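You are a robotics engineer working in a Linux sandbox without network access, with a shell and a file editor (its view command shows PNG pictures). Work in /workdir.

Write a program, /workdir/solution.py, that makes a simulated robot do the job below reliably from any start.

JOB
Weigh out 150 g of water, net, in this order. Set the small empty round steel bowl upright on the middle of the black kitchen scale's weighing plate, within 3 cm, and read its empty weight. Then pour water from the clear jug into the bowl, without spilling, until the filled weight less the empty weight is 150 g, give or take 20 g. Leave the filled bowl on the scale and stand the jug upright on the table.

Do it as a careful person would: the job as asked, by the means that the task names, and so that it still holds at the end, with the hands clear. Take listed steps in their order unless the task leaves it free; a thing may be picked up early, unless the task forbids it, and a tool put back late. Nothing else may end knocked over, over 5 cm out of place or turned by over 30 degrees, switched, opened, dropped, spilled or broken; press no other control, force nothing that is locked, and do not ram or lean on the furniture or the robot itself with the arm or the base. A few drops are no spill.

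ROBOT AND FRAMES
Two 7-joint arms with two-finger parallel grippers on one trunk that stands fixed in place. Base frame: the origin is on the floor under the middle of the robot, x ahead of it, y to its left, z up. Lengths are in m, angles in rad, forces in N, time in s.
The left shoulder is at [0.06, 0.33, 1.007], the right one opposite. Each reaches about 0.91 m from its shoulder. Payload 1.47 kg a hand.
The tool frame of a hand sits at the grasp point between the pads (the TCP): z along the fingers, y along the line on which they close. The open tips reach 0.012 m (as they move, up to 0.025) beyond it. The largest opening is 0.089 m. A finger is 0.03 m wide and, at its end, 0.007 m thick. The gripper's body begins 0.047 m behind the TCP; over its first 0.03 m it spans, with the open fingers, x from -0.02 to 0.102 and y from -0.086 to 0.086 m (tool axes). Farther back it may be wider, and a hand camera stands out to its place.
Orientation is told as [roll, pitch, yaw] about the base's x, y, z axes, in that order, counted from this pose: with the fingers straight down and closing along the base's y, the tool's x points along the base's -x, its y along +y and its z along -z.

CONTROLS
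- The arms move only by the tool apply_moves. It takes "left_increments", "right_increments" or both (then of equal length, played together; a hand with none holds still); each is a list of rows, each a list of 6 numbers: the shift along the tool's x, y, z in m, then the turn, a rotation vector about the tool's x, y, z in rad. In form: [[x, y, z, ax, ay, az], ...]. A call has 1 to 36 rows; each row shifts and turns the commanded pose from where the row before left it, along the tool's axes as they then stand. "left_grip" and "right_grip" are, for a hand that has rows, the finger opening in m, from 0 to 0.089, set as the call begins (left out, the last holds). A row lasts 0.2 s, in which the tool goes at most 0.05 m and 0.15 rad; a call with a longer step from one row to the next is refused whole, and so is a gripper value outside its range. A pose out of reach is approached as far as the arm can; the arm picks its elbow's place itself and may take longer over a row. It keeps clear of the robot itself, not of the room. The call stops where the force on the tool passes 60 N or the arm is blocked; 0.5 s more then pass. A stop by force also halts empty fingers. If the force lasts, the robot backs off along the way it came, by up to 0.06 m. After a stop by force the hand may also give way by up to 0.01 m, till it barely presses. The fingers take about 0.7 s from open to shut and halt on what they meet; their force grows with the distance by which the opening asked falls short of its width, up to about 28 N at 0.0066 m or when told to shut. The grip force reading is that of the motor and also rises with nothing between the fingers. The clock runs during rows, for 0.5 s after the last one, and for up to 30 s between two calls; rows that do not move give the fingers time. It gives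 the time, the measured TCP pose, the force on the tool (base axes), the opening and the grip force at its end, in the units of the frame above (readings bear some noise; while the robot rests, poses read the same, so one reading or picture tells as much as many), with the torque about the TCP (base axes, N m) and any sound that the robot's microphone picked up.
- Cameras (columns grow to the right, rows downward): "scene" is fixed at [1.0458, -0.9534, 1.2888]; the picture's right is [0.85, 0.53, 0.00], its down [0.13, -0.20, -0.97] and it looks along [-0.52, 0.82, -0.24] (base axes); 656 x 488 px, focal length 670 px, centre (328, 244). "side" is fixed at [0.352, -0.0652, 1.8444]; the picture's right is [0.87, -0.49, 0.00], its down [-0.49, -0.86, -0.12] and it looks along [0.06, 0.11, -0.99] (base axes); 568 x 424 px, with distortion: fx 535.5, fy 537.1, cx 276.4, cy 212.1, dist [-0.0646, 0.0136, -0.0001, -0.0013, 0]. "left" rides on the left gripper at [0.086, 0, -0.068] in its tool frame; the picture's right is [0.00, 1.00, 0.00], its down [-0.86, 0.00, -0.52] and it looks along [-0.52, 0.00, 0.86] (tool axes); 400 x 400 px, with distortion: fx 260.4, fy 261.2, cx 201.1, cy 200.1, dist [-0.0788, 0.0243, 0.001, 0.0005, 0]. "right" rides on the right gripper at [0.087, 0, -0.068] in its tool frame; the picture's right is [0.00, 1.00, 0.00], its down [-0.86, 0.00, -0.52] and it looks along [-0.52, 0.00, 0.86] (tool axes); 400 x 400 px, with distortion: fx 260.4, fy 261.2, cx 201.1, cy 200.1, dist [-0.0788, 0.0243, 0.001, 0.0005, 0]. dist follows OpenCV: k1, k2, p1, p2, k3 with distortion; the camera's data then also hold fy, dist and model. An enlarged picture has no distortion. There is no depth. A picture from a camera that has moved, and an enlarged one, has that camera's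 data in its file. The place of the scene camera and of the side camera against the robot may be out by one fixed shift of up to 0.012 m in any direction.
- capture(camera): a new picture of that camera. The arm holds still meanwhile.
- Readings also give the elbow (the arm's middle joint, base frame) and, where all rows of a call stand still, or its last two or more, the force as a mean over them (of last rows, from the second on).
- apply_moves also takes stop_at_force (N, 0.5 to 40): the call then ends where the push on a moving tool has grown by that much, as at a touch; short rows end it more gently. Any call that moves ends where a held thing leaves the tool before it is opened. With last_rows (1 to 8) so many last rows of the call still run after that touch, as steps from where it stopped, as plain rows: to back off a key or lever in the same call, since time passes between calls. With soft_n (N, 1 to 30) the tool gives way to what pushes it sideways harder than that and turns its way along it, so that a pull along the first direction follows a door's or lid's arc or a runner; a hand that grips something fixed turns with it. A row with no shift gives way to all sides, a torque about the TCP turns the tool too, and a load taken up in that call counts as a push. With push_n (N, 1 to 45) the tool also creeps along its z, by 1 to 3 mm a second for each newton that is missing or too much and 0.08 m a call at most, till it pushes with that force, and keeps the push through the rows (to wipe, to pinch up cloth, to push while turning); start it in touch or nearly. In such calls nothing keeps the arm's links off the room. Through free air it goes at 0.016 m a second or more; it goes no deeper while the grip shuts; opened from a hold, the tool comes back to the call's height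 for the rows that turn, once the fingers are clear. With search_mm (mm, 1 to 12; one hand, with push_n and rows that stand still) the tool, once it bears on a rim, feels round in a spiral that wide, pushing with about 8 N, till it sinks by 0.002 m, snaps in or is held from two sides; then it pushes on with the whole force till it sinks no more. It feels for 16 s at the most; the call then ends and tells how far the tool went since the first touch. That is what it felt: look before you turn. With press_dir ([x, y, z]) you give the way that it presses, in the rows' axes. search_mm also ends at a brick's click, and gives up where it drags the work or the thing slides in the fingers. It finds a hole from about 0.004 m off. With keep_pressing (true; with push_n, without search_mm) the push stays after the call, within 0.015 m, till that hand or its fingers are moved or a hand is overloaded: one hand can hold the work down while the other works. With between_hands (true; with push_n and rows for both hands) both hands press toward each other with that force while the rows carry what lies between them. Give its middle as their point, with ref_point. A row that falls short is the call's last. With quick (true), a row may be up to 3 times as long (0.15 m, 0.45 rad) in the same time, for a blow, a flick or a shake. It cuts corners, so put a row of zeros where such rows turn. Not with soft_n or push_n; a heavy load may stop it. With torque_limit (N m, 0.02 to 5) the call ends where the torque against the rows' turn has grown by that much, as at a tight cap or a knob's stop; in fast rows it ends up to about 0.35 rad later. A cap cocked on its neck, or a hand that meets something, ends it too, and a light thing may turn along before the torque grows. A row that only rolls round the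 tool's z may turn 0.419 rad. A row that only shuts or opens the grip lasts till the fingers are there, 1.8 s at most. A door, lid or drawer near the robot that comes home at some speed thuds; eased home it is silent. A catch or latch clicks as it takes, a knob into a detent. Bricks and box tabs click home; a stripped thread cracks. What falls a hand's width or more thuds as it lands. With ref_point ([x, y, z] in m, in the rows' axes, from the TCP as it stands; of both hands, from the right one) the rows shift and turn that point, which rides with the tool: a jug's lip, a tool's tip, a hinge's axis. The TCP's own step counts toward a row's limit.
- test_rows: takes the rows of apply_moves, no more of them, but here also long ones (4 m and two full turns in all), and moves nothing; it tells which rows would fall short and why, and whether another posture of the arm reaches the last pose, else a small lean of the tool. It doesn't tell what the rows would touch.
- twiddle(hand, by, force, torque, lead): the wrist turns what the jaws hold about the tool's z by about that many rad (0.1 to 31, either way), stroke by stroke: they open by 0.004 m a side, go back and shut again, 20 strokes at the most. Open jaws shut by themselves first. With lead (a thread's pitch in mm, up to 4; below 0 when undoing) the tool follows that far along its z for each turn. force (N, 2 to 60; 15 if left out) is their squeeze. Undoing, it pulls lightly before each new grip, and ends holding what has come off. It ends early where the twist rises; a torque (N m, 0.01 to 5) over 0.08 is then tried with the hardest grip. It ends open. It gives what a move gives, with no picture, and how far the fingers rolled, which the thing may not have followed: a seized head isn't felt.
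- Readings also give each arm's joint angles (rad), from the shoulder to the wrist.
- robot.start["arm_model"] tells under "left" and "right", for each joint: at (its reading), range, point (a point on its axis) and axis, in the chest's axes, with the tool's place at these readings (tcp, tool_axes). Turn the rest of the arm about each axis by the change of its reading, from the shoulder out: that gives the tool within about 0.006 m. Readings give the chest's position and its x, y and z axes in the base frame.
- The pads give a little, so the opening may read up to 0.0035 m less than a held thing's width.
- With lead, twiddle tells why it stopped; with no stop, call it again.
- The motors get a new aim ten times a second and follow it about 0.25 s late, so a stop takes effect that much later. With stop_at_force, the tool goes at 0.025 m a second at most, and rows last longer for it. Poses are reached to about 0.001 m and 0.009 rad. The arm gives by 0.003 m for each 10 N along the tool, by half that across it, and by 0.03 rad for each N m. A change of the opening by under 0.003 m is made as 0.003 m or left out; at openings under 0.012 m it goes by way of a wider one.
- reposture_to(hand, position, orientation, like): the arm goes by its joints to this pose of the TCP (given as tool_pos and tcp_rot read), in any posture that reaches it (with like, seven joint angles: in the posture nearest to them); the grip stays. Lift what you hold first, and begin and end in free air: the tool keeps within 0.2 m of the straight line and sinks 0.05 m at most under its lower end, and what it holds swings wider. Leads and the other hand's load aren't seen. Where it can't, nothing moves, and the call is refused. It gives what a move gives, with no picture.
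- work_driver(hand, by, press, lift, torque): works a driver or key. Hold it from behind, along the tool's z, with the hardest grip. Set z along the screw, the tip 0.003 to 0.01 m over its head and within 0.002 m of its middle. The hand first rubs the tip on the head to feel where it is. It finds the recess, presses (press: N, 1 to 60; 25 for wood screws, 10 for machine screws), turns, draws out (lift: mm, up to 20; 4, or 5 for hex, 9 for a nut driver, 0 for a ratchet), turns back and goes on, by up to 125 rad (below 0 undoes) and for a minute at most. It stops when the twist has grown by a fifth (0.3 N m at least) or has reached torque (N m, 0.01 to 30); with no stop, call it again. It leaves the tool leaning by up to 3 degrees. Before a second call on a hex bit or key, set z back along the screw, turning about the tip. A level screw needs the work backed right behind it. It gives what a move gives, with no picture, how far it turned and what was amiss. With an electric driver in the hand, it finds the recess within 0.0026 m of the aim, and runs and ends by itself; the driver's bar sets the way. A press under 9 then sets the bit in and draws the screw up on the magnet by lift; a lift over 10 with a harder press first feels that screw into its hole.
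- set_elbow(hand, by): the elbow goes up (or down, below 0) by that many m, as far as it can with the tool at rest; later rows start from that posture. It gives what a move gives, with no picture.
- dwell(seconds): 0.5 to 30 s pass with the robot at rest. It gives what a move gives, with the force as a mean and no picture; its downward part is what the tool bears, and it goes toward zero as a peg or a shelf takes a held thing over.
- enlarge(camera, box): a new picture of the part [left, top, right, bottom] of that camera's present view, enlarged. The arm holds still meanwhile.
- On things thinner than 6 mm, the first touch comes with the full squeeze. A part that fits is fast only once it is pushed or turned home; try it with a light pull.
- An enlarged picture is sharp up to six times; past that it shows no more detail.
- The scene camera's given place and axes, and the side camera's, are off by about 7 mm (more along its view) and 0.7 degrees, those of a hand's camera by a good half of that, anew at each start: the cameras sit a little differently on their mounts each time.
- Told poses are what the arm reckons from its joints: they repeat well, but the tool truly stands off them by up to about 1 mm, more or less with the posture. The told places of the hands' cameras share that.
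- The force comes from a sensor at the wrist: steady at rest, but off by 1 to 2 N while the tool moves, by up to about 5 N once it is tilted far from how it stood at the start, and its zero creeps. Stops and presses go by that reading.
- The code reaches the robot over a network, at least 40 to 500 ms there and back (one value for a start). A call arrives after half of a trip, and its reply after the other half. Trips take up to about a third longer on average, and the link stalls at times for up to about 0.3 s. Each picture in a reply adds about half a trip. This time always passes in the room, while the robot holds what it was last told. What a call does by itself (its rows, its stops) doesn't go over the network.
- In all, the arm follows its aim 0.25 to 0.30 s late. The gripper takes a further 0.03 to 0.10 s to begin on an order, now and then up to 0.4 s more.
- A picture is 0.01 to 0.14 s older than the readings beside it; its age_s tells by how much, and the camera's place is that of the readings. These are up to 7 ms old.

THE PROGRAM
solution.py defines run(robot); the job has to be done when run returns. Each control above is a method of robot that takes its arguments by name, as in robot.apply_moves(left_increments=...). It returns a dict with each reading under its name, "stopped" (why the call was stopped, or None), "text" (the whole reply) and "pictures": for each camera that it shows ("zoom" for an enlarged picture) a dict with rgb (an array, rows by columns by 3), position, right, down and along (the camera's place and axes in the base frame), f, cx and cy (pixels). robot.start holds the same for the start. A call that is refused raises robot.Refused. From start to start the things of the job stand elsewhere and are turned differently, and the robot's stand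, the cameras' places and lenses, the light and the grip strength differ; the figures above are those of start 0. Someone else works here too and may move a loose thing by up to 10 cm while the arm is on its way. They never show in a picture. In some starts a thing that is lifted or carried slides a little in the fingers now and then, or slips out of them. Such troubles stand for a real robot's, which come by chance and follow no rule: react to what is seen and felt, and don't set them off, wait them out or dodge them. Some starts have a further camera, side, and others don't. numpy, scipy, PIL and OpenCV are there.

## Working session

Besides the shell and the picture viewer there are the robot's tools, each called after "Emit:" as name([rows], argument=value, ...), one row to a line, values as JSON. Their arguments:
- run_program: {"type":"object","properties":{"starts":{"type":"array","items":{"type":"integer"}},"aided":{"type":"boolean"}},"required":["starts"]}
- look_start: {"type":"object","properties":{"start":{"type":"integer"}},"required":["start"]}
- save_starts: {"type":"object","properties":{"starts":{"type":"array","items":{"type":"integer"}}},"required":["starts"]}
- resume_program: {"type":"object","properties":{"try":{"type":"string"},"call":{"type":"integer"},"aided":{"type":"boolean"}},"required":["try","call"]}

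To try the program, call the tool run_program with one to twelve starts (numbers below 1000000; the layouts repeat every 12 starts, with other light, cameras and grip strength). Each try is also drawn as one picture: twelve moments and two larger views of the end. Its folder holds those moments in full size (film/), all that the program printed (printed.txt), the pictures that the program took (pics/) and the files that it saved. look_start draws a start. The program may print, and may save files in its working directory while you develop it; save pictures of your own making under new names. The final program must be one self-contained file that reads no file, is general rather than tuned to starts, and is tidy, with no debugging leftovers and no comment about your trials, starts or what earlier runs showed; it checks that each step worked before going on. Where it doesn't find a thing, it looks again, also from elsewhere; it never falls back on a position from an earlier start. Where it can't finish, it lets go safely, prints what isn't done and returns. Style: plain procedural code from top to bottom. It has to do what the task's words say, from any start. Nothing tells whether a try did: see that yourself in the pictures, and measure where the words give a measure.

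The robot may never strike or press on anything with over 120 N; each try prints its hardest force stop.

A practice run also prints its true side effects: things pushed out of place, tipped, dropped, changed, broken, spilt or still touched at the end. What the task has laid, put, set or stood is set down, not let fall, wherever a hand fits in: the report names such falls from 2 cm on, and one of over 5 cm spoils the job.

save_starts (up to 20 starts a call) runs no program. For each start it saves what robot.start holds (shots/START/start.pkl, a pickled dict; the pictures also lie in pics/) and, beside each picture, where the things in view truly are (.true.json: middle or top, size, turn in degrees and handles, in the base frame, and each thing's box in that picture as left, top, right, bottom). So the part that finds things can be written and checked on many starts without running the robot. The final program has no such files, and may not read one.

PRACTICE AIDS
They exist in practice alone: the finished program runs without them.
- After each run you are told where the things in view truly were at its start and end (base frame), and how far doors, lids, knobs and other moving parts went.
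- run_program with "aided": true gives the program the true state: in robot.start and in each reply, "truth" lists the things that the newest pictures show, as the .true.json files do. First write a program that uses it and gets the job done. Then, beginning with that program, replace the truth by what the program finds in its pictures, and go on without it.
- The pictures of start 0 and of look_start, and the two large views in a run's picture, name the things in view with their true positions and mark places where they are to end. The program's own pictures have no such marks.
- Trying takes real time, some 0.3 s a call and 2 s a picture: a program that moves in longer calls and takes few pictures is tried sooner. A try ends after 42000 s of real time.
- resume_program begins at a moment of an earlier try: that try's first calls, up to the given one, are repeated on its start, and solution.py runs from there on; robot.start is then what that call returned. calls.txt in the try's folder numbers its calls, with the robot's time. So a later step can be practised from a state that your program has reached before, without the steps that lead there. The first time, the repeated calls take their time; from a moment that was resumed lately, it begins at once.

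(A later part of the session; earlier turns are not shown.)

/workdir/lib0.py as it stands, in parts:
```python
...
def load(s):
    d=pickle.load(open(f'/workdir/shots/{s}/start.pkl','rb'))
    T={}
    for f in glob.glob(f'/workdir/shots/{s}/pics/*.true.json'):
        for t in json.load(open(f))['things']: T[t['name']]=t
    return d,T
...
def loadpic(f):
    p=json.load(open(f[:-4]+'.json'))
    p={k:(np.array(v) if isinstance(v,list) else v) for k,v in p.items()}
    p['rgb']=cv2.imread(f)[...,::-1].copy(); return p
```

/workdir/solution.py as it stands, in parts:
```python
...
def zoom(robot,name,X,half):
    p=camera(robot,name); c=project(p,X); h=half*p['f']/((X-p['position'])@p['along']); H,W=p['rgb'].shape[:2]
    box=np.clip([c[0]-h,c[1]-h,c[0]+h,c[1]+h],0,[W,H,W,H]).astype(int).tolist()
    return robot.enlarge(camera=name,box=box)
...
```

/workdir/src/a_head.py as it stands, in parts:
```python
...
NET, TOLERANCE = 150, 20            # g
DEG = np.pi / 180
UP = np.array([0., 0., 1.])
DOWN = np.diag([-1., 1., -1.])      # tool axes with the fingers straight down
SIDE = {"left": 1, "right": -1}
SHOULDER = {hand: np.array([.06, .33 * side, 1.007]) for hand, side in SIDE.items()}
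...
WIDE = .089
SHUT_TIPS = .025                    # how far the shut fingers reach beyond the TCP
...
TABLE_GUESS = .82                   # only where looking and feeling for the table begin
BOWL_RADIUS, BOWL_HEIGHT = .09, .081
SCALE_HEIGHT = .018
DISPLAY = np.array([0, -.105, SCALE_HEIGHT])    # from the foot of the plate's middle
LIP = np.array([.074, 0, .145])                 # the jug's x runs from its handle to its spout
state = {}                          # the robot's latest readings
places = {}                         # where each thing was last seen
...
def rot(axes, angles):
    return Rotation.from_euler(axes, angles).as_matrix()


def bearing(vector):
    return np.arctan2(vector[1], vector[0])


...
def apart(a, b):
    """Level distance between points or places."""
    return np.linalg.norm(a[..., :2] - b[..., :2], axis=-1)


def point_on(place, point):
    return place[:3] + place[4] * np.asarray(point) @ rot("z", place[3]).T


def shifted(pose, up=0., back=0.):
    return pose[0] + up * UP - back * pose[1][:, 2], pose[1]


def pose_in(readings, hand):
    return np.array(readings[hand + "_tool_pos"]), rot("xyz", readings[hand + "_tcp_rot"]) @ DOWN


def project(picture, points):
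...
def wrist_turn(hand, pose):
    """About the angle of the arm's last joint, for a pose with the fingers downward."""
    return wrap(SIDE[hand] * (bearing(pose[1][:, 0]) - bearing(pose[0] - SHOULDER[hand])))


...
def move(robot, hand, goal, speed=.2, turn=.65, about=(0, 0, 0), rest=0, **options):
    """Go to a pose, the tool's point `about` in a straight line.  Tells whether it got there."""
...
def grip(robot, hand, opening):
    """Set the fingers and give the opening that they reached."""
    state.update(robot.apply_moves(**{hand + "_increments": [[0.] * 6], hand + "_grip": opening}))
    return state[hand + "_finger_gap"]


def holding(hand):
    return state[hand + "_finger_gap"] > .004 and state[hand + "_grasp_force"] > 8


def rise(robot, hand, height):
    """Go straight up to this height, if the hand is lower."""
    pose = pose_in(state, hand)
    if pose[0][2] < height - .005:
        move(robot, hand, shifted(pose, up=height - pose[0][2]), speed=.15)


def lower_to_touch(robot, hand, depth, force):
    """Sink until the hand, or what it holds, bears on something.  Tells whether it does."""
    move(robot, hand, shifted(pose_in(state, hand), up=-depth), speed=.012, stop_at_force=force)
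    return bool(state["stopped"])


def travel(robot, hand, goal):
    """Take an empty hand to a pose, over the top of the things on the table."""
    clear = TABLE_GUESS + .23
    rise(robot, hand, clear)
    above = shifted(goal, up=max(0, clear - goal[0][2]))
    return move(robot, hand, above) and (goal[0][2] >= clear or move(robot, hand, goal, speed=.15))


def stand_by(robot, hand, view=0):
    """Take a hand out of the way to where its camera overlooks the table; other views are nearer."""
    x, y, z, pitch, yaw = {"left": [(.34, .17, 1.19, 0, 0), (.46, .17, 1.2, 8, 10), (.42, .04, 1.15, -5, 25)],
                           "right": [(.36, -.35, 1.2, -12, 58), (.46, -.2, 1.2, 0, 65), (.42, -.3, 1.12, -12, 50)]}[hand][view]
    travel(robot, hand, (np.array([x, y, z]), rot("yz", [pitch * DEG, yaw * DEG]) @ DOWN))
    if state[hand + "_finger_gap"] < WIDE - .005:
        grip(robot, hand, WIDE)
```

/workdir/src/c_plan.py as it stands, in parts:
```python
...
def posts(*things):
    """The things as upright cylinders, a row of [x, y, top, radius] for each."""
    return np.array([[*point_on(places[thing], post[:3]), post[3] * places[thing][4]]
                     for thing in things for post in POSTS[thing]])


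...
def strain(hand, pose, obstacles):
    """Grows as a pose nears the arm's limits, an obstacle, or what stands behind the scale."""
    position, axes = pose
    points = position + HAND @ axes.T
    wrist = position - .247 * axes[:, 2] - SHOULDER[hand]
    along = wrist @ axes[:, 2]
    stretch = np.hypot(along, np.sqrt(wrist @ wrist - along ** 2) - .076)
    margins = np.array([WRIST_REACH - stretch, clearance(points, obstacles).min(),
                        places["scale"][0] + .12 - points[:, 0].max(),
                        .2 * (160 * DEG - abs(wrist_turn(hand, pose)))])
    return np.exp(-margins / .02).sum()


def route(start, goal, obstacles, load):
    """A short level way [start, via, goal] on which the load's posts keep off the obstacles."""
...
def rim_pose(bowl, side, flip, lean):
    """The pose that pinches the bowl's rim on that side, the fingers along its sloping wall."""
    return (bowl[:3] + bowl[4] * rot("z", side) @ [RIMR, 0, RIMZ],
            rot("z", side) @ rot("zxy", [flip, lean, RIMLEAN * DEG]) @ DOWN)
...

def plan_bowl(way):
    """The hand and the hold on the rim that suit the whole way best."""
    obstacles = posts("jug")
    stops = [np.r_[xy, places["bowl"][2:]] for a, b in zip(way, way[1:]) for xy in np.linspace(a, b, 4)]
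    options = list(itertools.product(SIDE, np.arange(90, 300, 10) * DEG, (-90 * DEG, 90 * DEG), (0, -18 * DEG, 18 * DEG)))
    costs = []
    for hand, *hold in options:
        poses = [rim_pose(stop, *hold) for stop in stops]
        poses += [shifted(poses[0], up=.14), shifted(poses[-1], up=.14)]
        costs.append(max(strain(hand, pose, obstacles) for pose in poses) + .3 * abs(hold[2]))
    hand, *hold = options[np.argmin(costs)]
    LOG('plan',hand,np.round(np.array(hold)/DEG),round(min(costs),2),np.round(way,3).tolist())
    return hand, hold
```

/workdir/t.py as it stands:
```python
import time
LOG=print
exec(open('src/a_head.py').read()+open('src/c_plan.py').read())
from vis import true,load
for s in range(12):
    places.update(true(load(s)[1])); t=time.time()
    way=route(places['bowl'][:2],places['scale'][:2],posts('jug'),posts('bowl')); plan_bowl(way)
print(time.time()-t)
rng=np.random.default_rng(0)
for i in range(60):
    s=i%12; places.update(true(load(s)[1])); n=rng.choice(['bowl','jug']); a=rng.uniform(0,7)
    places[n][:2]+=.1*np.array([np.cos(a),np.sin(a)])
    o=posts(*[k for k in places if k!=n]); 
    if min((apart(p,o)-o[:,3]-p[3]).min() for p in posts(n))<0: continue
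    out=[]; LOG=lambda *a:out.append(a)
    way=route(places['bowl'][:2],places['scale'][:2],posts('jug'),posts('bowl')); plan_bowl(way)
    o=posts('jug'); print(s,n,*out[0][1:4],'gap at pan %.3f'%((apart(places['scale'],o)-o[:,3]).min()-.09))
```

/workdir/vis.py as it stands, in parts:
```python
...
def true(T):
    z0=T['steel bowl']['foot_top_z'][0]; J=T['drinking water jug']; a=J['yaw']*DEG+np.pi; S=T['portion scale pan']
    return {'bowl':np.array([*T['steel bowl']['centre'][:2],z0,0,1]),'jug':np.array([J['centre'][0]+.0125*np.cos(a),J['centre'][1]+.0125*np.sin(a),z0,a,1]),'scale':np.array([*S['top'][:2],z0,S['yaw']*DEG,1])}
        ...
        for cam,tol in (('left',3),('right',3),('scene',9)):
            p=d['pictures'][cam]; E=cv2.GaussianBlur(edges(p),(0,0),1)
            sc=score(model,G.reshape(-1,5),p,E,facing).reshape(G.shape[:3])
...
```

```bash
cd /workdir && python3 - <<'EOF'
s=open('src/c_plan.py').read()
i=s.index('def plan_bowl')
s=s[:i]+'''def plan_bowl(way):
    """The hand that suits the whole way best, and its holds on the rim at the way's points."""
    obstacles = posts("jug")
    best = (np.inf,)
    for hand, side, swing, flip, lean in itertools.product(
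            SIDE, range(90, 300, 10), (0, -30, 30, -60, 60), (-90, 90), (0, -18, 18)):
        holds = np.array([[side + swing * t, flip, lean] for t in (0, .5, 1)]) * DEG
        poses = [rim_pose(np.r_[stop[:2], places["bowl"][2:]], *stop[2:])
                 for a, b in itertools.pairwise(np.c_[way, holds]) for stop in np.linspace(a, b, 4)]
        poses += [shifted(poses[0], up=.14), shifted(poses[-1], up=.14)]
        cost = max(strain(hand, pose, obstacles) for pose in poses) + .005 * abs(lean) + .001 * abs(swing)
        if cost < best[0]:
            best = cost, hand, holds
    LOG('plan',best[1],np.round(best[2]/DEG)[[0,2]].tolist(),round(best[0],2),np.round(way,3).tolist())
    return best[1:]


'''
open('src/c_plan.py','w').write(s)
s=open('src/a_head.py').read()
s=s.replace('(.36, -.35, 1.2, -12, 58)','(.35, -.39, 1.2, -12, 58)')
open('src/a_head.py','w').write(s)
EOF
cat > src/b_see.py <<'EOF'
# ---------------------------------------------------------------- seeing

def camera_now(robot, name):
    """A camera's data, carried along with the hand that it rides on."""
    camera = dict(robot.start["pictures"][name])
    if name in SIDE:
        (old, old_axes), (new, new_axes) = pose_in(robot.start, name), pose_in(state, name)
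        turn = new_axes @ old_axes.T
        camera.update({axis: turn @ camera[axis] for axis in ("right", "down", "along")},
                      position=new + turn @ (camera["position"] - old))
    return camera


def close_up(robot, name, middle, radius):
    """An enlarged picture of a ball of space, or None if the camera doesn't cover its middle."""
    camera = camera_now(robot, name)
    size = np.array(camera["rgb"].shape[1::-1])
    pixel = project(camera, middle)
    if (pixel < 10).any() or (pixel > size - 10).any():
        return None
    half = radius * camera["f"] / ((middle - camera["position"]) @ camera["along"])
    box = np.clip([pixel - half, pixel + half], 0, size).astype(int).ravel().tolist()
    return robot.enlarge(camera=name, box=box)["pictures"]["zoom"]


BALLS = {"bowl": ((0, 0, .055), .13), "jug": ((0, 0, .085), .135), "scale": ((0, -.018, .01), .155)}
#FIND

FONT = """
..+###+.. ...###... ..#####+. ..+####+. ....+##+. .+######. ..+####+. .#######+ ..+####+. ..#####.. .........
.+##++##. .+####... .###++##. .###++##. ....###+. .+#+++++. .+##++##. .+++++##+ .##+++##. .###++##. .........
.##+..##. .++.##... .##...##+ .##...##+ ...+#+#+. .##+..... .##+..++. .....+##. .##+..##+ .##...##+ ..+++.+++
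.##...##+ ....##... ......##. ......##. ..+#++#+. .##++++.. .##...... .....##+. .##+..##+ +##...##+ .+##+###+
.##...+#+ ....##... .....+##. ...++##+. ..##.+#+. .######+. +##+###+. ....+#+.. .+##+##+. .##+..##+ +##+..##+
.##...+#+ ....##... ....###.. ...+##++. .+#..+#+. .##+++##+ +###++##. ....##... ..#####+. .+##+###+ +##...+#+
.##...##+ ....##... ...###... .....+##+ +#+..+#+. ......+#+ +##...##+ ...+#+... .##+..##+ ..+##++#+ +##...+#+
.##...##+ ....##... ..##+.... ......+#+ +######## ......+#+ .##...+#+ ...##+... +##...+#+ ......##+ +##...+#+
.+#+.+##. ....##... .##+..... +##...##+ ++++++##+ .##...##+ .##+..##+ ...##.... +##...+#+ .+#+.+##. +##+..##+
.+#####+. .++####++ +#######+ .+##+###. .....+#+. .+######. .+##+###. ..+##.... .##+++##+ .+#####+. .+##+###+
..++##+.. .+######+ +#######+ ..+###+.. .....+++. ..+###+.. ..++##+.. ..+#+.... ..+####+. ..+###+.. ..+++++#+
"""     # 0 to 9 and g, in cells of 1.25 mm


def read_display(picture):
    """The grams that the scale shows in a picture, or None if they are not plain to read."""
    across, along = np.meshgrid(np.arange(-120, 120), np.arange(90, -90, -1))
    face = DISPLAY + np.dstack([across, along, 0 * along]) * .00125 / 3
    pixels = project(picture, point_on(places["scale"], face)).astype(np.float32)
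    flat = cv2.remap(picture["rgb"][..., 1], pixels, None, cv2.INTER_LINEAR)
    ink = cv2.morphologyEx(flat, cv2.MORPH_BLACKHAT, np.ones((15, 15), np.uint8)).astype(np.float32)
    cells = np.array([[".+#".index(c) for c in word] for word in FONT.split()], np.float32)
    matches = np.array([cv2.matchTemplate(ink, cv2.resize(cells[i::11], None, fx=3, fy=3), cv2.TM_CCOEFF_NORMED)
                        for i in range(11)])
    digits = ndimage.maximum_filter(matches[:10], (1, 7, 11))
    to_unit, pitch = 41, 27
    endings = digits.max(0)[:, :-to_unit] + matches[10][:, to_unit:]
    row, last = np.unravel_index(endings.argmax(), endings.shape)
    text = ""
    DBG=[]
    for column in range(last, -1, -pitch):
        DBG.append(np.round(np.sort(digits[:, row, column])[-2:].astype(float),2).tolist())
        if digits[:, row, column].max() < .7:
            break
        text = str(digits[:, row, column].argmax()) + text
    LOG('display',text,'%.2f'%endings.max(),DBG)
    return int(text) if text and endings.max() > 1.5 else None


def weigh(robot):
    """The grams that the scale shows now, or None if no camera can read them."""
    for name in ("right", "right", "scene"):
        picture = close_up(robot, name, point_on(places["scale"], DISPLAY), .055)
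        grams = picture and read_display(picture)
        if grams is not None:
            return grams
    return None


EOF
cat > src/d_task.py <<'EOF'
# ---------------------------------------------------------------- the job

def feel_table(robot):
    """Touch a free spot between the things, and stand them all on the height that is felt."""
    feet, obstacles = np.array(list(places.values())), posts(*places)
    poses = [(np.array([x, y, TABLE_GUESS + SHUT_TIPS]), rot("z", yaw * DEG) @ DOWN)
             for x, y in itertools.product(*np.linspace(feet.min(0) + .02, feet.max(0) - .02, 10).T[:2])
             for yaw in range(0, 360, 45)]
    hand, pose = min(itertools.product(SIDE, poses), key=lambda option: strain(*option, obstacles)
                     + .02 * abs(wrist_turn(*option) - state[option[0] + "_joint angles"][6]))
    LOG('feel',hand,pose[0],strain(hand,pose,obstacles))
    grip(robot, hand, 0)
    travel(robot, hand, shifted(pose, up=.16))
    felt = move(robot, hand, shifted(pose, up=.025), speed=.025, stop_at_force=4) and lower_to_touch(robot, hand, .05, 3)
    height = pose_in(state, hand)[0][2] - SHUT_TIPS
    stand_by(robot, hand)
    LOG('felt',felt,height,'off',height-places['bowl'][2])
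    return felt


def carry_bowl(robot):
    """One attempt to carry the bowl by its rim, low over the table, onto the middle of the plate."""
    way = route(places["bowl"][:2], places["scale"][:2], posts("jug"), posts("bowl"))
    hand, holds = plan_bowl(way)
    travel(robot, hand, shifted(rim_pose(places["bowl"], *holds[0]), up=.1))
    if not confirm(robot, "bowl", [hand]):
        return
    pose = rim_pose(places["bowl"], *holds[0])
    grip(robot, hand, .055)
    if move(robot, hand, shifted(pose, back=.045)) and move(robot, hand, pose, speed=.025, stop_at_force=5):
        grip(robot, hand, 0)
        aloft = np.r_[places["scale"][2] + SCALE_HEIGHT + .024, places["bowl"][3:]]
        carried = (holding(hand)
                   and move(robot, hand, rim_pose(np.r_[places["bowl"][:2], aloft], *holds[0]), speed=.06)
                   and move(robot, hand, rim_pose(np.r_[way[1], aloft], *holds[1]), speed=.14)
                   and confirm(robot, "scale", ["left", "right", "scene"])
                   and move(robot, hand, rim_pose(np.r_[places["scale"][:2], aloft], *holds[2]), speed=.14))
        LOG('carried',carried)
        if holding(hand):
            lower_to_touch(robot, hand, .06, 3)
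            LOG('touch', pose_in(state,hand)[0][2]-pose[0][2])
        grip(robot, hand, .05)
    move(robot, hand, shifted(pose_in(state, hand), up=.02, back=.04), speed=.1)


def put_bowl_on_scale(robot):
    for attempt in range(6):
        carry_bowl(robot)
        survey(robot)
        if apart(places["bowl"], places["scale"]) < .015:
            return
    raise RuntimeError("the bowl is not on the middle of the scale")


def face_display(robot):
    """Point the right hand's camera at the display, from in front of it."""
    axes = rot("yz", [-10 * DEG, places["scale"][3] + 76 * DEG]) @ DOWN
    eye = point_on(places["scale"], DISPLAY) - .45 * axes @ [-.52, 0, .855]
    travel(robot, "right", (eye - axes @ [.087, 0, -.068], axes))


def steady_weight(robot):
    """Read the display until it stands still."""
    before = None
    for _ in range(8):
        grams = weigh(robot)
        if grams is not None and grams == before:
            return grams
        before = grams
        robot.dwell(seconds=1)
    raise RuntimeError("the scale gives no steady reading")


# Holds on the jug's handle, as poses in the jug's axes.  From above, the fingertips brace against the
# jug's wall; the hook has one finger through the handle from the side, so that the jug hangs on it.
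FROM_ABOVE = [(np.array([-.072, 0, .125]), rot("zy", [flip, -8 * DEG]) @ DOWN) for flip in (0, np.pi)]
HOOK = (np.array([-.093, .003, .105]), rot("x", -2 * DEG) @ np.array([[0, -1, 0], [0, 0, -1], [1, 0, 0.]]))


def jug_pose(hold, where, yaw, tilt=0., point=(0, 0, 0)):
    """The tool's pose at which that point of the jug is `where`, the spout turned to `yaw`."""
    axes = rot("yz", [tilt, yaw])
    return where + places["jug"][4] * axes @ (hold[0] - point), axes @ hold[1]


def shift_jug(robot, spot, yaw):
    """One attempt to take the jug, just clear of the table, to a spot and a heading."""
    obstacles = posts("bowl", "scale")
    jug = places["jug"]
    hold = min(FROM_ABOVE, key=lambda hold: strain("left", jug_pose(hold, jug[:3], jug[3]), obstacles)
               + strain("left", jug_pose(hold, np.r_[spot, jug[2]], yaw), obstacles))
    LOG('shift',spot,hold is FROM_ABOVE[1])
    travel(robot, "left", jug_pose(hold, point_on(jug, (-.012, 0, .1)), jug[3]))
    if not confirm(robot, "jug", ["left"]):
        return False
    jug = places["jug"]
    grip(robot, "left", .055)
    move(robot, "left", jug_pose(hold, point_on(jug, (-.012, 0, .055)), jug[3]))
    if not move(robot, "left", jug_pose(hold, point_on(jug, (-.012, 0, 0)), jug[3]), speed=.025, stop_at_force=4):
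        return False
    grip(robot, "left", .032)
    foot = point_on(jug, (.006, 0, 0))
    move(robot, "left", jug_pose(hold, foot, jug[3]), speed=.02)
    grip(robot, "left", 0)
    way = route(foot[:2], spot, obstacles, posts("jug"))
    carried = holding("left") and all(
        move(robot, "left", jug_pose(hold, np.r_[xy, foot[2] + .015], heading), speed=.12, about=-hold[1].T @ hold[0])
        for xy, heading in zip([*way, spot], [jug[3]] * 3 + [yaw]))
    if holding("left"):
        lower_to_touch(robot, "left", .03, 6)
    grip(robot, "left", .055)
    position, axes = pose_in(state, "left")
    spout = (axes @ hold[1].T)[:, 0]
    places["jug"] = np.r_[(position - spout * hold[0][0] * jug[4])[:2], jug[2], bearing(spout), jug[4]]
    move(robot, "left", (position - .012 * spout + .1 * UP, axes), speed=.1)
    grip(robot, "left", WIDE)
    return confirm(robot, "jug", ["left"]) and carried


def hook_jug(robot):
    """One attempt to put a finger through the jug's handle and grip it."""
    jug = places["jug"]
    pose = jug_pose(HOOK, jug[:3], jug[3])
    above = shifted(pose, up=.11, back=.045)
    travel(robot, "left", (above[0] + .02 * UP, rot("z", jug[3] + 50 * DEG) @ DOWN))
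    grip(robot, "left", .034)
    if not (move(robot, "left", above) and confirm(robot, "jug", ["right", "scene"])
            and move(robot, "left", shifted(pose, back=.045), speed=.1)):
        return False
    if move(robot, "left", pose, speed=.025, stop_at_force=4):
        if grip(robot, "left", 0) < .015 and holding("left"):
            return True
    unhook(robot)
    return False


def unhook(robot):
    grip(robot, "left", .034)
    move(robot, "left", shifted(pose_in(state, "left"), back=.05), speed=.05)
    rise(robot, "left", TABLE_GUESS + .23)


OFF,CLR=.035,.012
def pouring_pose(yaw, tilt):
    """The lip a little short of the bowl's middle, and as low as the jug's wall over the rim allows."""
    lip = places["bowl"][:3] + rot("z", yaw) @ [-OFF, 0, BOWL_HEIGHT * places["bowl"][4] + CLR]
    spout, flare = .014, 4 * DEG
    wall_drop = (BOWL_RADIUS - OFF - spout * np.cos(tilt)) / np.tan(tilt + flare) - spout * np.sin(tilt)
    return jug_pose(HOOK, lip + np.clip(wall_drop, 0, LIP[2]) * UP, yaw, tilt, LIP)


def pour(robot, empty):
    """Lift the hooked jug, tip it step by step until the scale shows the net weight, and stand it back."""
    jug = places["jug"]
    yaw = bearing(places["bowl"][:3] - SHOULDER["left"]) + 50 * DEG
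    about = HOOK[1].T @ (LIP - HOOK[0]) * jug[4]
    lifted = jug_pose(HOOK, jug[:3] + .04 * UP, jug[3])
    beside = jug_pose(HOOK, np.r_[places["bowl"][:2], jug[2]] + rot("z", yaw) @ [-.19, 0, .04], yaw)
    unloaded = state["left_ft_force"][2]
    move(robot, "left", lifted, speed=.05)
    move(robot, "left", beside, speed=.1, rest=3)
    LOG('weight', unloaded - state["left_ft_force"][2])
    tilt = 42 * DEG
    move(robot, "left", pouring_pose(yaw, tilt), speed=.08, turn=.3, about=about)
    net = 0
    while net < NET - 8 and tilt < 95 * DEG and holding("left"):
        tilt += (3 if net < 2 else np.clip((NET - net) / 45, .5, 2)) * DEG
        move(robot, "left", pouring_pose(yaw, tilt), about=about, rest=4)
        net = weigh(robot) - empty
        LOG('POUR %.1f'%(tilt/DEG), net, state['clock'])
    move(robot, "left", pouring_pose(yaw, tilt - 15 * DEG), turn=.5, about=about)
    LOG('POUR net', steady_weight(robot) - empty)
    move(robot, "left", pouring_pose(yaw, 40 * DEG), turn=.4, about=about)
    move(robot, "left", beside, speed=.1, turn=.4, about=about)
    move(robot, "left", shifted(lifted, up=-.015), speed=.1)
    lower_to_touch(robot, "left", .04, 4)
    unhook(robot)


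def run(robot):
    state.update(robot.start)
    survey(robot)
    feel_table(robot)
    survey(robot)
    first_jug, first_bowl = places["jug"], places["bowl"]
    put_bowl_on_scale(robot)
    face_display(robot)
    empty = steady_weight(robot)
    stand_by(robot, "right")
    spot = np.array([max(first_jug[0], places["scale"][0] - .19), min(-.06, places["scale"][1] - .16)])
    for attempt in range(6):
        if shift_jug(robot, spot, 5 * DEG) and hook_jug(robot):
            break
        survey(robot)
    face_display(robot)
    pour(robot, empty)
    print("net", steady_weight(robot) - empty)
    close_up(robot,'right',places['bowl'][:3],.3)
    stand_by(robot, "left")
EOF
cat > src/z_log.py <<'EOF'


# ======== DEV ONLY
import pickle, time
_log=open('log.txt','w'); TRUE={}
def LOG(*a): print(*a,file=_log,flush=True)
def true_place(n):
    t=TRUE[{'bowl':'steel bowl','jug':'drinking water jug','scale':'portion scale pan'}[n]]
    if n=='bowl': return np.array([*t['centre'][:2],t['foot_top_z'][0],0,1])
    if n=='scale': return np.array([*t['top'][:2],t['top'][2]-.018,t['yaw']*DEG,1])
    a=t['yaw']*DEG+np.pi
    return np.array([t['centre'][0]+.0125*np.cos(a),t['centre'][1]+.0125*np.sin(a),t['foot_top_z'][0],a,1])
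class Spy:
    def __init__(s,r): s.r=r; s.start=r.start; s.Refused=r.Refused; s.see(r.start); s.elb=0
    def see(s,r):
        out=''
        for t in r.get('truth',[]):
            o=TRUE.get(t['name']); TRUE[t['name']]=t; k='centre' if 'centre' in t else 'top'
            if o and t['name'] in('steel bowl','drinking water jug','portion scale pan') and (np.abs(np.subtract(o[k],t[k])).max()>.0015 or o.get('tilt')!=t.get('tilt')):
                out+=f" <{t['name'][-4:]} {t[k]} foot {t.get('foot_top_z',[0])[0]} yaw {t['yaw']} tilt {t.get('tilt')}>"
        return out
    def __getattr__(s,n):
        def f(**kw):
            r=getattr(s.r,n)(**kw); out=s.see(r)
            if n=='apply_moves':
                h='left' if 'left_increments' in kw else 'right'; s.elb=max(s.elb,r['left_elbow'][1])
                extra=[l[:90] for l in r['text'].split('\n') if not l.startswith(('clock','left_','right_','chest')) and 'allow a turn' not in l]
                LOG(h[0],r['clock'],np.round(r[h+'_tool_pos'],3).tolist(),'F',r[h+'_ft_force'],'gap',r[h+'_finger_gap'],'q',np.round(r[h+'_joint angles'],1).tolist(),'e%.2f'%r[h+'_elbow'][1],extra or '',out)
            elif out: LOG(n,out)
            return r
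        return f
_run=run
def run(robot):
    t=time.time(); s=Spy(robot)
    _run(s); print('real %.0f s, elbow %.2f'%(time.time()-t,s.elb))
EOF
cat > src/y_aid.py <<'EOF'

_n=[0]
def confirm(robot,thing,cameras):
    for c in cameras:
        p=close_up(robot,c,point_on(places[thing],BALLS[thing][0]),BALLS[thing][1])
        if p:
            _n[0]+=1; pickle.dump((thing,c,p,true_place(thing),{h:(pose_in(state,h),state[h+'_finger_gap']) for h in SIDE}),open('view_%02d_%s_%s.pkl'%(_n[0],thing,c),'wb'))
    old=places[thing]; new=true_place(thing)
    if apart(old,new)>.02: print('MOVED',thing,old,new); return False
    places[thing]=new
    return True
def survey(robot):
    for h in ('right','left'): stand_by(robot,h)
    first=not places
    if first:
        pickle.dump(({c:robot.capture(camera=c)['pictures'][c] for c in('left','right','scene')},{n:true_place(n) for n in BALLS}),open('survey.pkl','wb'))
    robot.capture(camera='scene')
    for n in BALLS:
        places[n]=true_place(n)
        if not first: confirm(robot,n,['left','right','scene'])
    robot.capture(camera='scene')
EOF
cat src/a_head.py src/b_see.py src/c_plan.py src/d_task.py src/y_aid.py src/z_log.py > solution.py; python3 t.py | head -13; python3 --version
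python3 - <<'EOF'
LOG=print
exec(open('src/a_head.py').read()+open('src/b_see.py').read())
from vis import true,load,loadpic
import glob
places.update(true(load(3)[1]))
print([read_display(loadpic(f)) for f in sorted(glob.glob('runs/008_start3/pics/*zoom.png'))[5:]])
EOF
```

```text
plan right [[210.0, -90.0, 0.0], [240.0, -90.0, 0.0]] 0.17 [[0.562, -0.163], [0.612, 0.087], [0.582, 0.127]]
plan left [[120.0, 90.0, 0.0], [120.0, 90.0, 0.0]] 0.1 [[0.637, -0.142], [0.657, -0.012], [0.681, 0.15]]
plan right [[240.0, -90.0, 0.0], [240.0, -90.0, 0.0]] 0.22 [[0.429, -0.094], [0.649, -0.064], [0.629, 0.156]]
plan right [[220.0, -90.0, 0.0], [220.0, -90.0, 0.0]] 0.07 [[0.581, -0.273], [0.681, -0.023], [0.701, 0.043]]
plan left [[210.0, -90.0, 0.0], [210.0, -90.0, 0.0]] 0.04 [[0.463, -0.089], [0.603, 0.091], [0.634, 0.154]]
plan right [[240.0, -90.0, 0.0], [240.0, -90.0, 0.0]] 0.16 [[0.541, -0.253], [0.681, -0.113], [0.679, 0.041]]
plan left [[170.0, -90.0, 0.0], [230.0, -90.0, 0.0]] 0.1 [[0.561, -0.165], [0.641, 0.195], [0.641, 0.247]]
plan right [[210.0, -90.0, 0.0], [210.0, -90.0, 0.0]] 0.02 [[0.624, -0.151], [0.634, -0.001], [0.64, 0.084]]
plan left [[210.0, -90.0, 0.0], [240.0, -90.0, 0.0]] 0.35 [[0.522, -0.128], [0.692, 0.062], [0.648, 0.18]]
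plan right [[230.0, -90.0, 0.0], [230.0, -90.0, 0.0]] 0.11 [[0.411, -0.21], [0.601, -0.06], [0.59, 0.041]]
plan left [[140.0, -90.0, 0.0], [200.0, -90.0, 0.0]] 0.09 [[0.526, -0.224], [0.596, -0.044], [0.663, 0.13]]
plan left [[210.0, -90.0, 18.0], [270.0, -90.0, 18.0]] 0.62 [[0.649, -0.062], [0.693, 0.158], [0.643, 0.272]]
0.864750862121582
Python 3.13.15
display 212 1.83 [[0.55, 0.94], [0.5, 0.94], [0.57, 0.94], [0.25, 0.31]]
display 220 1.81 [[0.75, 0.92], [0.56, 0.93], [0.56, 0.94], [0.22, 0.31]]
display 252 1.82 [[0.56, 0.93], [0.74, 0.92], [0.58, 0.93], [0.27, 0.29]]
display 264 1.81 [[0.44, 0.91], [0.75, 0.9], [0.56, 0.94], [0.26, 0.26]]
display 285 1.81 [[0.74, 0.91], [0.75, 0.89], [0.56, 0.94], [0.26, 0.29]]
display 292 1.81 [[0.55, 0.92], [0.71, 0.91], [0.56, 0.94], [0.21, 0.26]]
display 329 1.80 [[0.71, 0.9], [0.56, 0.93], [0.69, 0.92], [0.24, 0.29]]
display 354 1.81 [[0.45, 0.92], [0.74, 0.92], [0.69, 0.92], [0.26, 0.26]]
display 381 1.83 [[0.45, 0.94], [0.75, 0.9], [0.69, 0.92], [0.27, 0.27]]
display 401 1.84 [[0.44, 0.94], [0.74, 0.92], [0.38, 0.92], [0.19, 0.25]]
display 427 1.84 [[0.52, 0.94], [0.56, 0.93], [0.44, 0.93], [0.23, 0.33]]
display 442 1.82 [[0.55, 0.92], [0.44, 0.93], [0.42, 0.92], [0.24, 0.3]]
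display 462 1.82 [[0.56, 0.92], [0.75, 0.91], [0.39, 0.92], [0.25, 0.29]]
display 475 1.81 [[0.74, 0.92], [0.51, 0.94], [0.44, 0.92], [0.23, 0.27]]
display 493 1.80 [[0.68, 0.9], [0.7, 0.91], [0.39, 0.93], [0.25, 0.34]]
display 504 1.81 [[0.45, 0.92], [0.75, 0.92], [0.74, 0.92], [0.22, 0.29]]
display 507 1.84 [[0.52, 0.94], [0.75, 0.92], [0.75, 0.92], [0.27, 0.29]]
[212, 220, 252, 264, 285, 292, 329, 354, 381, 401, 427, 442, 462, 475, 493, 504, 507]
```

Emit:
run_program(starts=[0,4,11], aided=true)

```text
start 0: the program ran to its end; ended at 215 s after 156 calls; force stops 0; side effects: none; picture: runs/013_start0/film.png
truly, at the start (base frame, m): steel bowl middle [0.562, -0.163, 0.864], turned -88.0 degrees; portion scale pan top [0.582, 0.127, 0.842], turned 5.0 degrees; drinking water jug middle [0.375, 0.116, 0.896], turned -13.0 degrees; portion scale middle [0.583, 0.109, 0.833], turned 5.0 degrees
truly, at the end (base frame, m): steel bowl middle [0.592, 0.14, 0.882], turned -56.0 degrees; portion scale pan top [0.582, 0.127, 0.842], turned 5.0 degrees; drinking water jug middle [0.378, -0.059, 0.896], turned -178.0 degrees; portion scale tare button middle [0.646, 0.029, 0.843], slid to -0.0 (shut 0.0, open 0.002); portion scale middle [0.583, 0.109, 0.833], turned 5.0 degrees
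truly, parts that move: portion scale tare button slides from 0 (shut) to 2 (open) mm: -0 at the start, -0 to -0 on the way, -0 at the end
net 151
real 1332 s, elbow 0.43

start 4: the program ran to its end; ended at 236 s after 137 calls; force stops 0; side effects: none; picture: runs/013_start4/film.png
truly, at the start (base frame, m): steel bowl middle [0.463, -0.089, 0.858], turned -96.0 degrees; portion scale pan top [0.634, 0.154, 0.836], turned -2.0 degrees; drinking water jug middle [0.395, 0.211, 0.89], turned 170.0 degrees; portion scale middle [0.633, 0.136, 0.827], turned -2.0 degrees
truly, at the end (base frame, m): steel bowl middle [0.652, 0.161, 0.876], turned -98.0 degrees; portion scale pan top [0.634, 0.154, 0.836], turned -2.0 degrees; drinking water jug middle [0.431, -0.063, 0.89], turned -175.0 degrees; portion scale tare button middle [0.686, 0.048, 0.837], slid to -0.0 (shut 0.0, open 0.002); portion scale middle [0.633, 0.136, 0.827], turned -2.0 degrees
truly, parts that move: portion scale tare button slides from 0 (shut) to 2 (open) mm: -0 at the start, -0 to -0 on the way, -0 at the end
net 157
real 1643 s, elbow 0.47

start 11: the program ran to its end; ended at 277 s after 207 calls; force stops 0; side effects: none; picture: runs/013_start11/film.png
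truly, at the start (base frame, m): steel bowl middle [0.649, -0.062, 0.863], turned -119.0 degrees; portion scale pan top [0.643, 0.272, 0.84], turned 6.0 degrees; drinking water jug middle [0.475, 0.151, 0.895], turned 101.0 degrees; portion scale middle [0.645, 0.254, 0.831], turned 6.0 degrees
truly, at the end (base frame, m): steel bowl middle [0.654, 0.285, 0.881], turned -65.0 degrees; portion scale pan top [0.643, 0.272, 0.84], turned 6.0 degrees; drinking water jug middle [0.468, -0.062, 0.895], turned -178.0 degrees; portion scale tare button middle [0.709, 0.175, 0.841], slid to -0.0 (shut 0.0, open 0.002); portion scale middle [0.645, 0.254, 0.831], turned 6.0 degrees
truly, parts that move: portion scale tare button slides from 0 (shut) to 2 (open) mm: -0 at the start, -0 to -0 on the way, -0 at the end
net 151
real 1451 s, elbow 0.46
```

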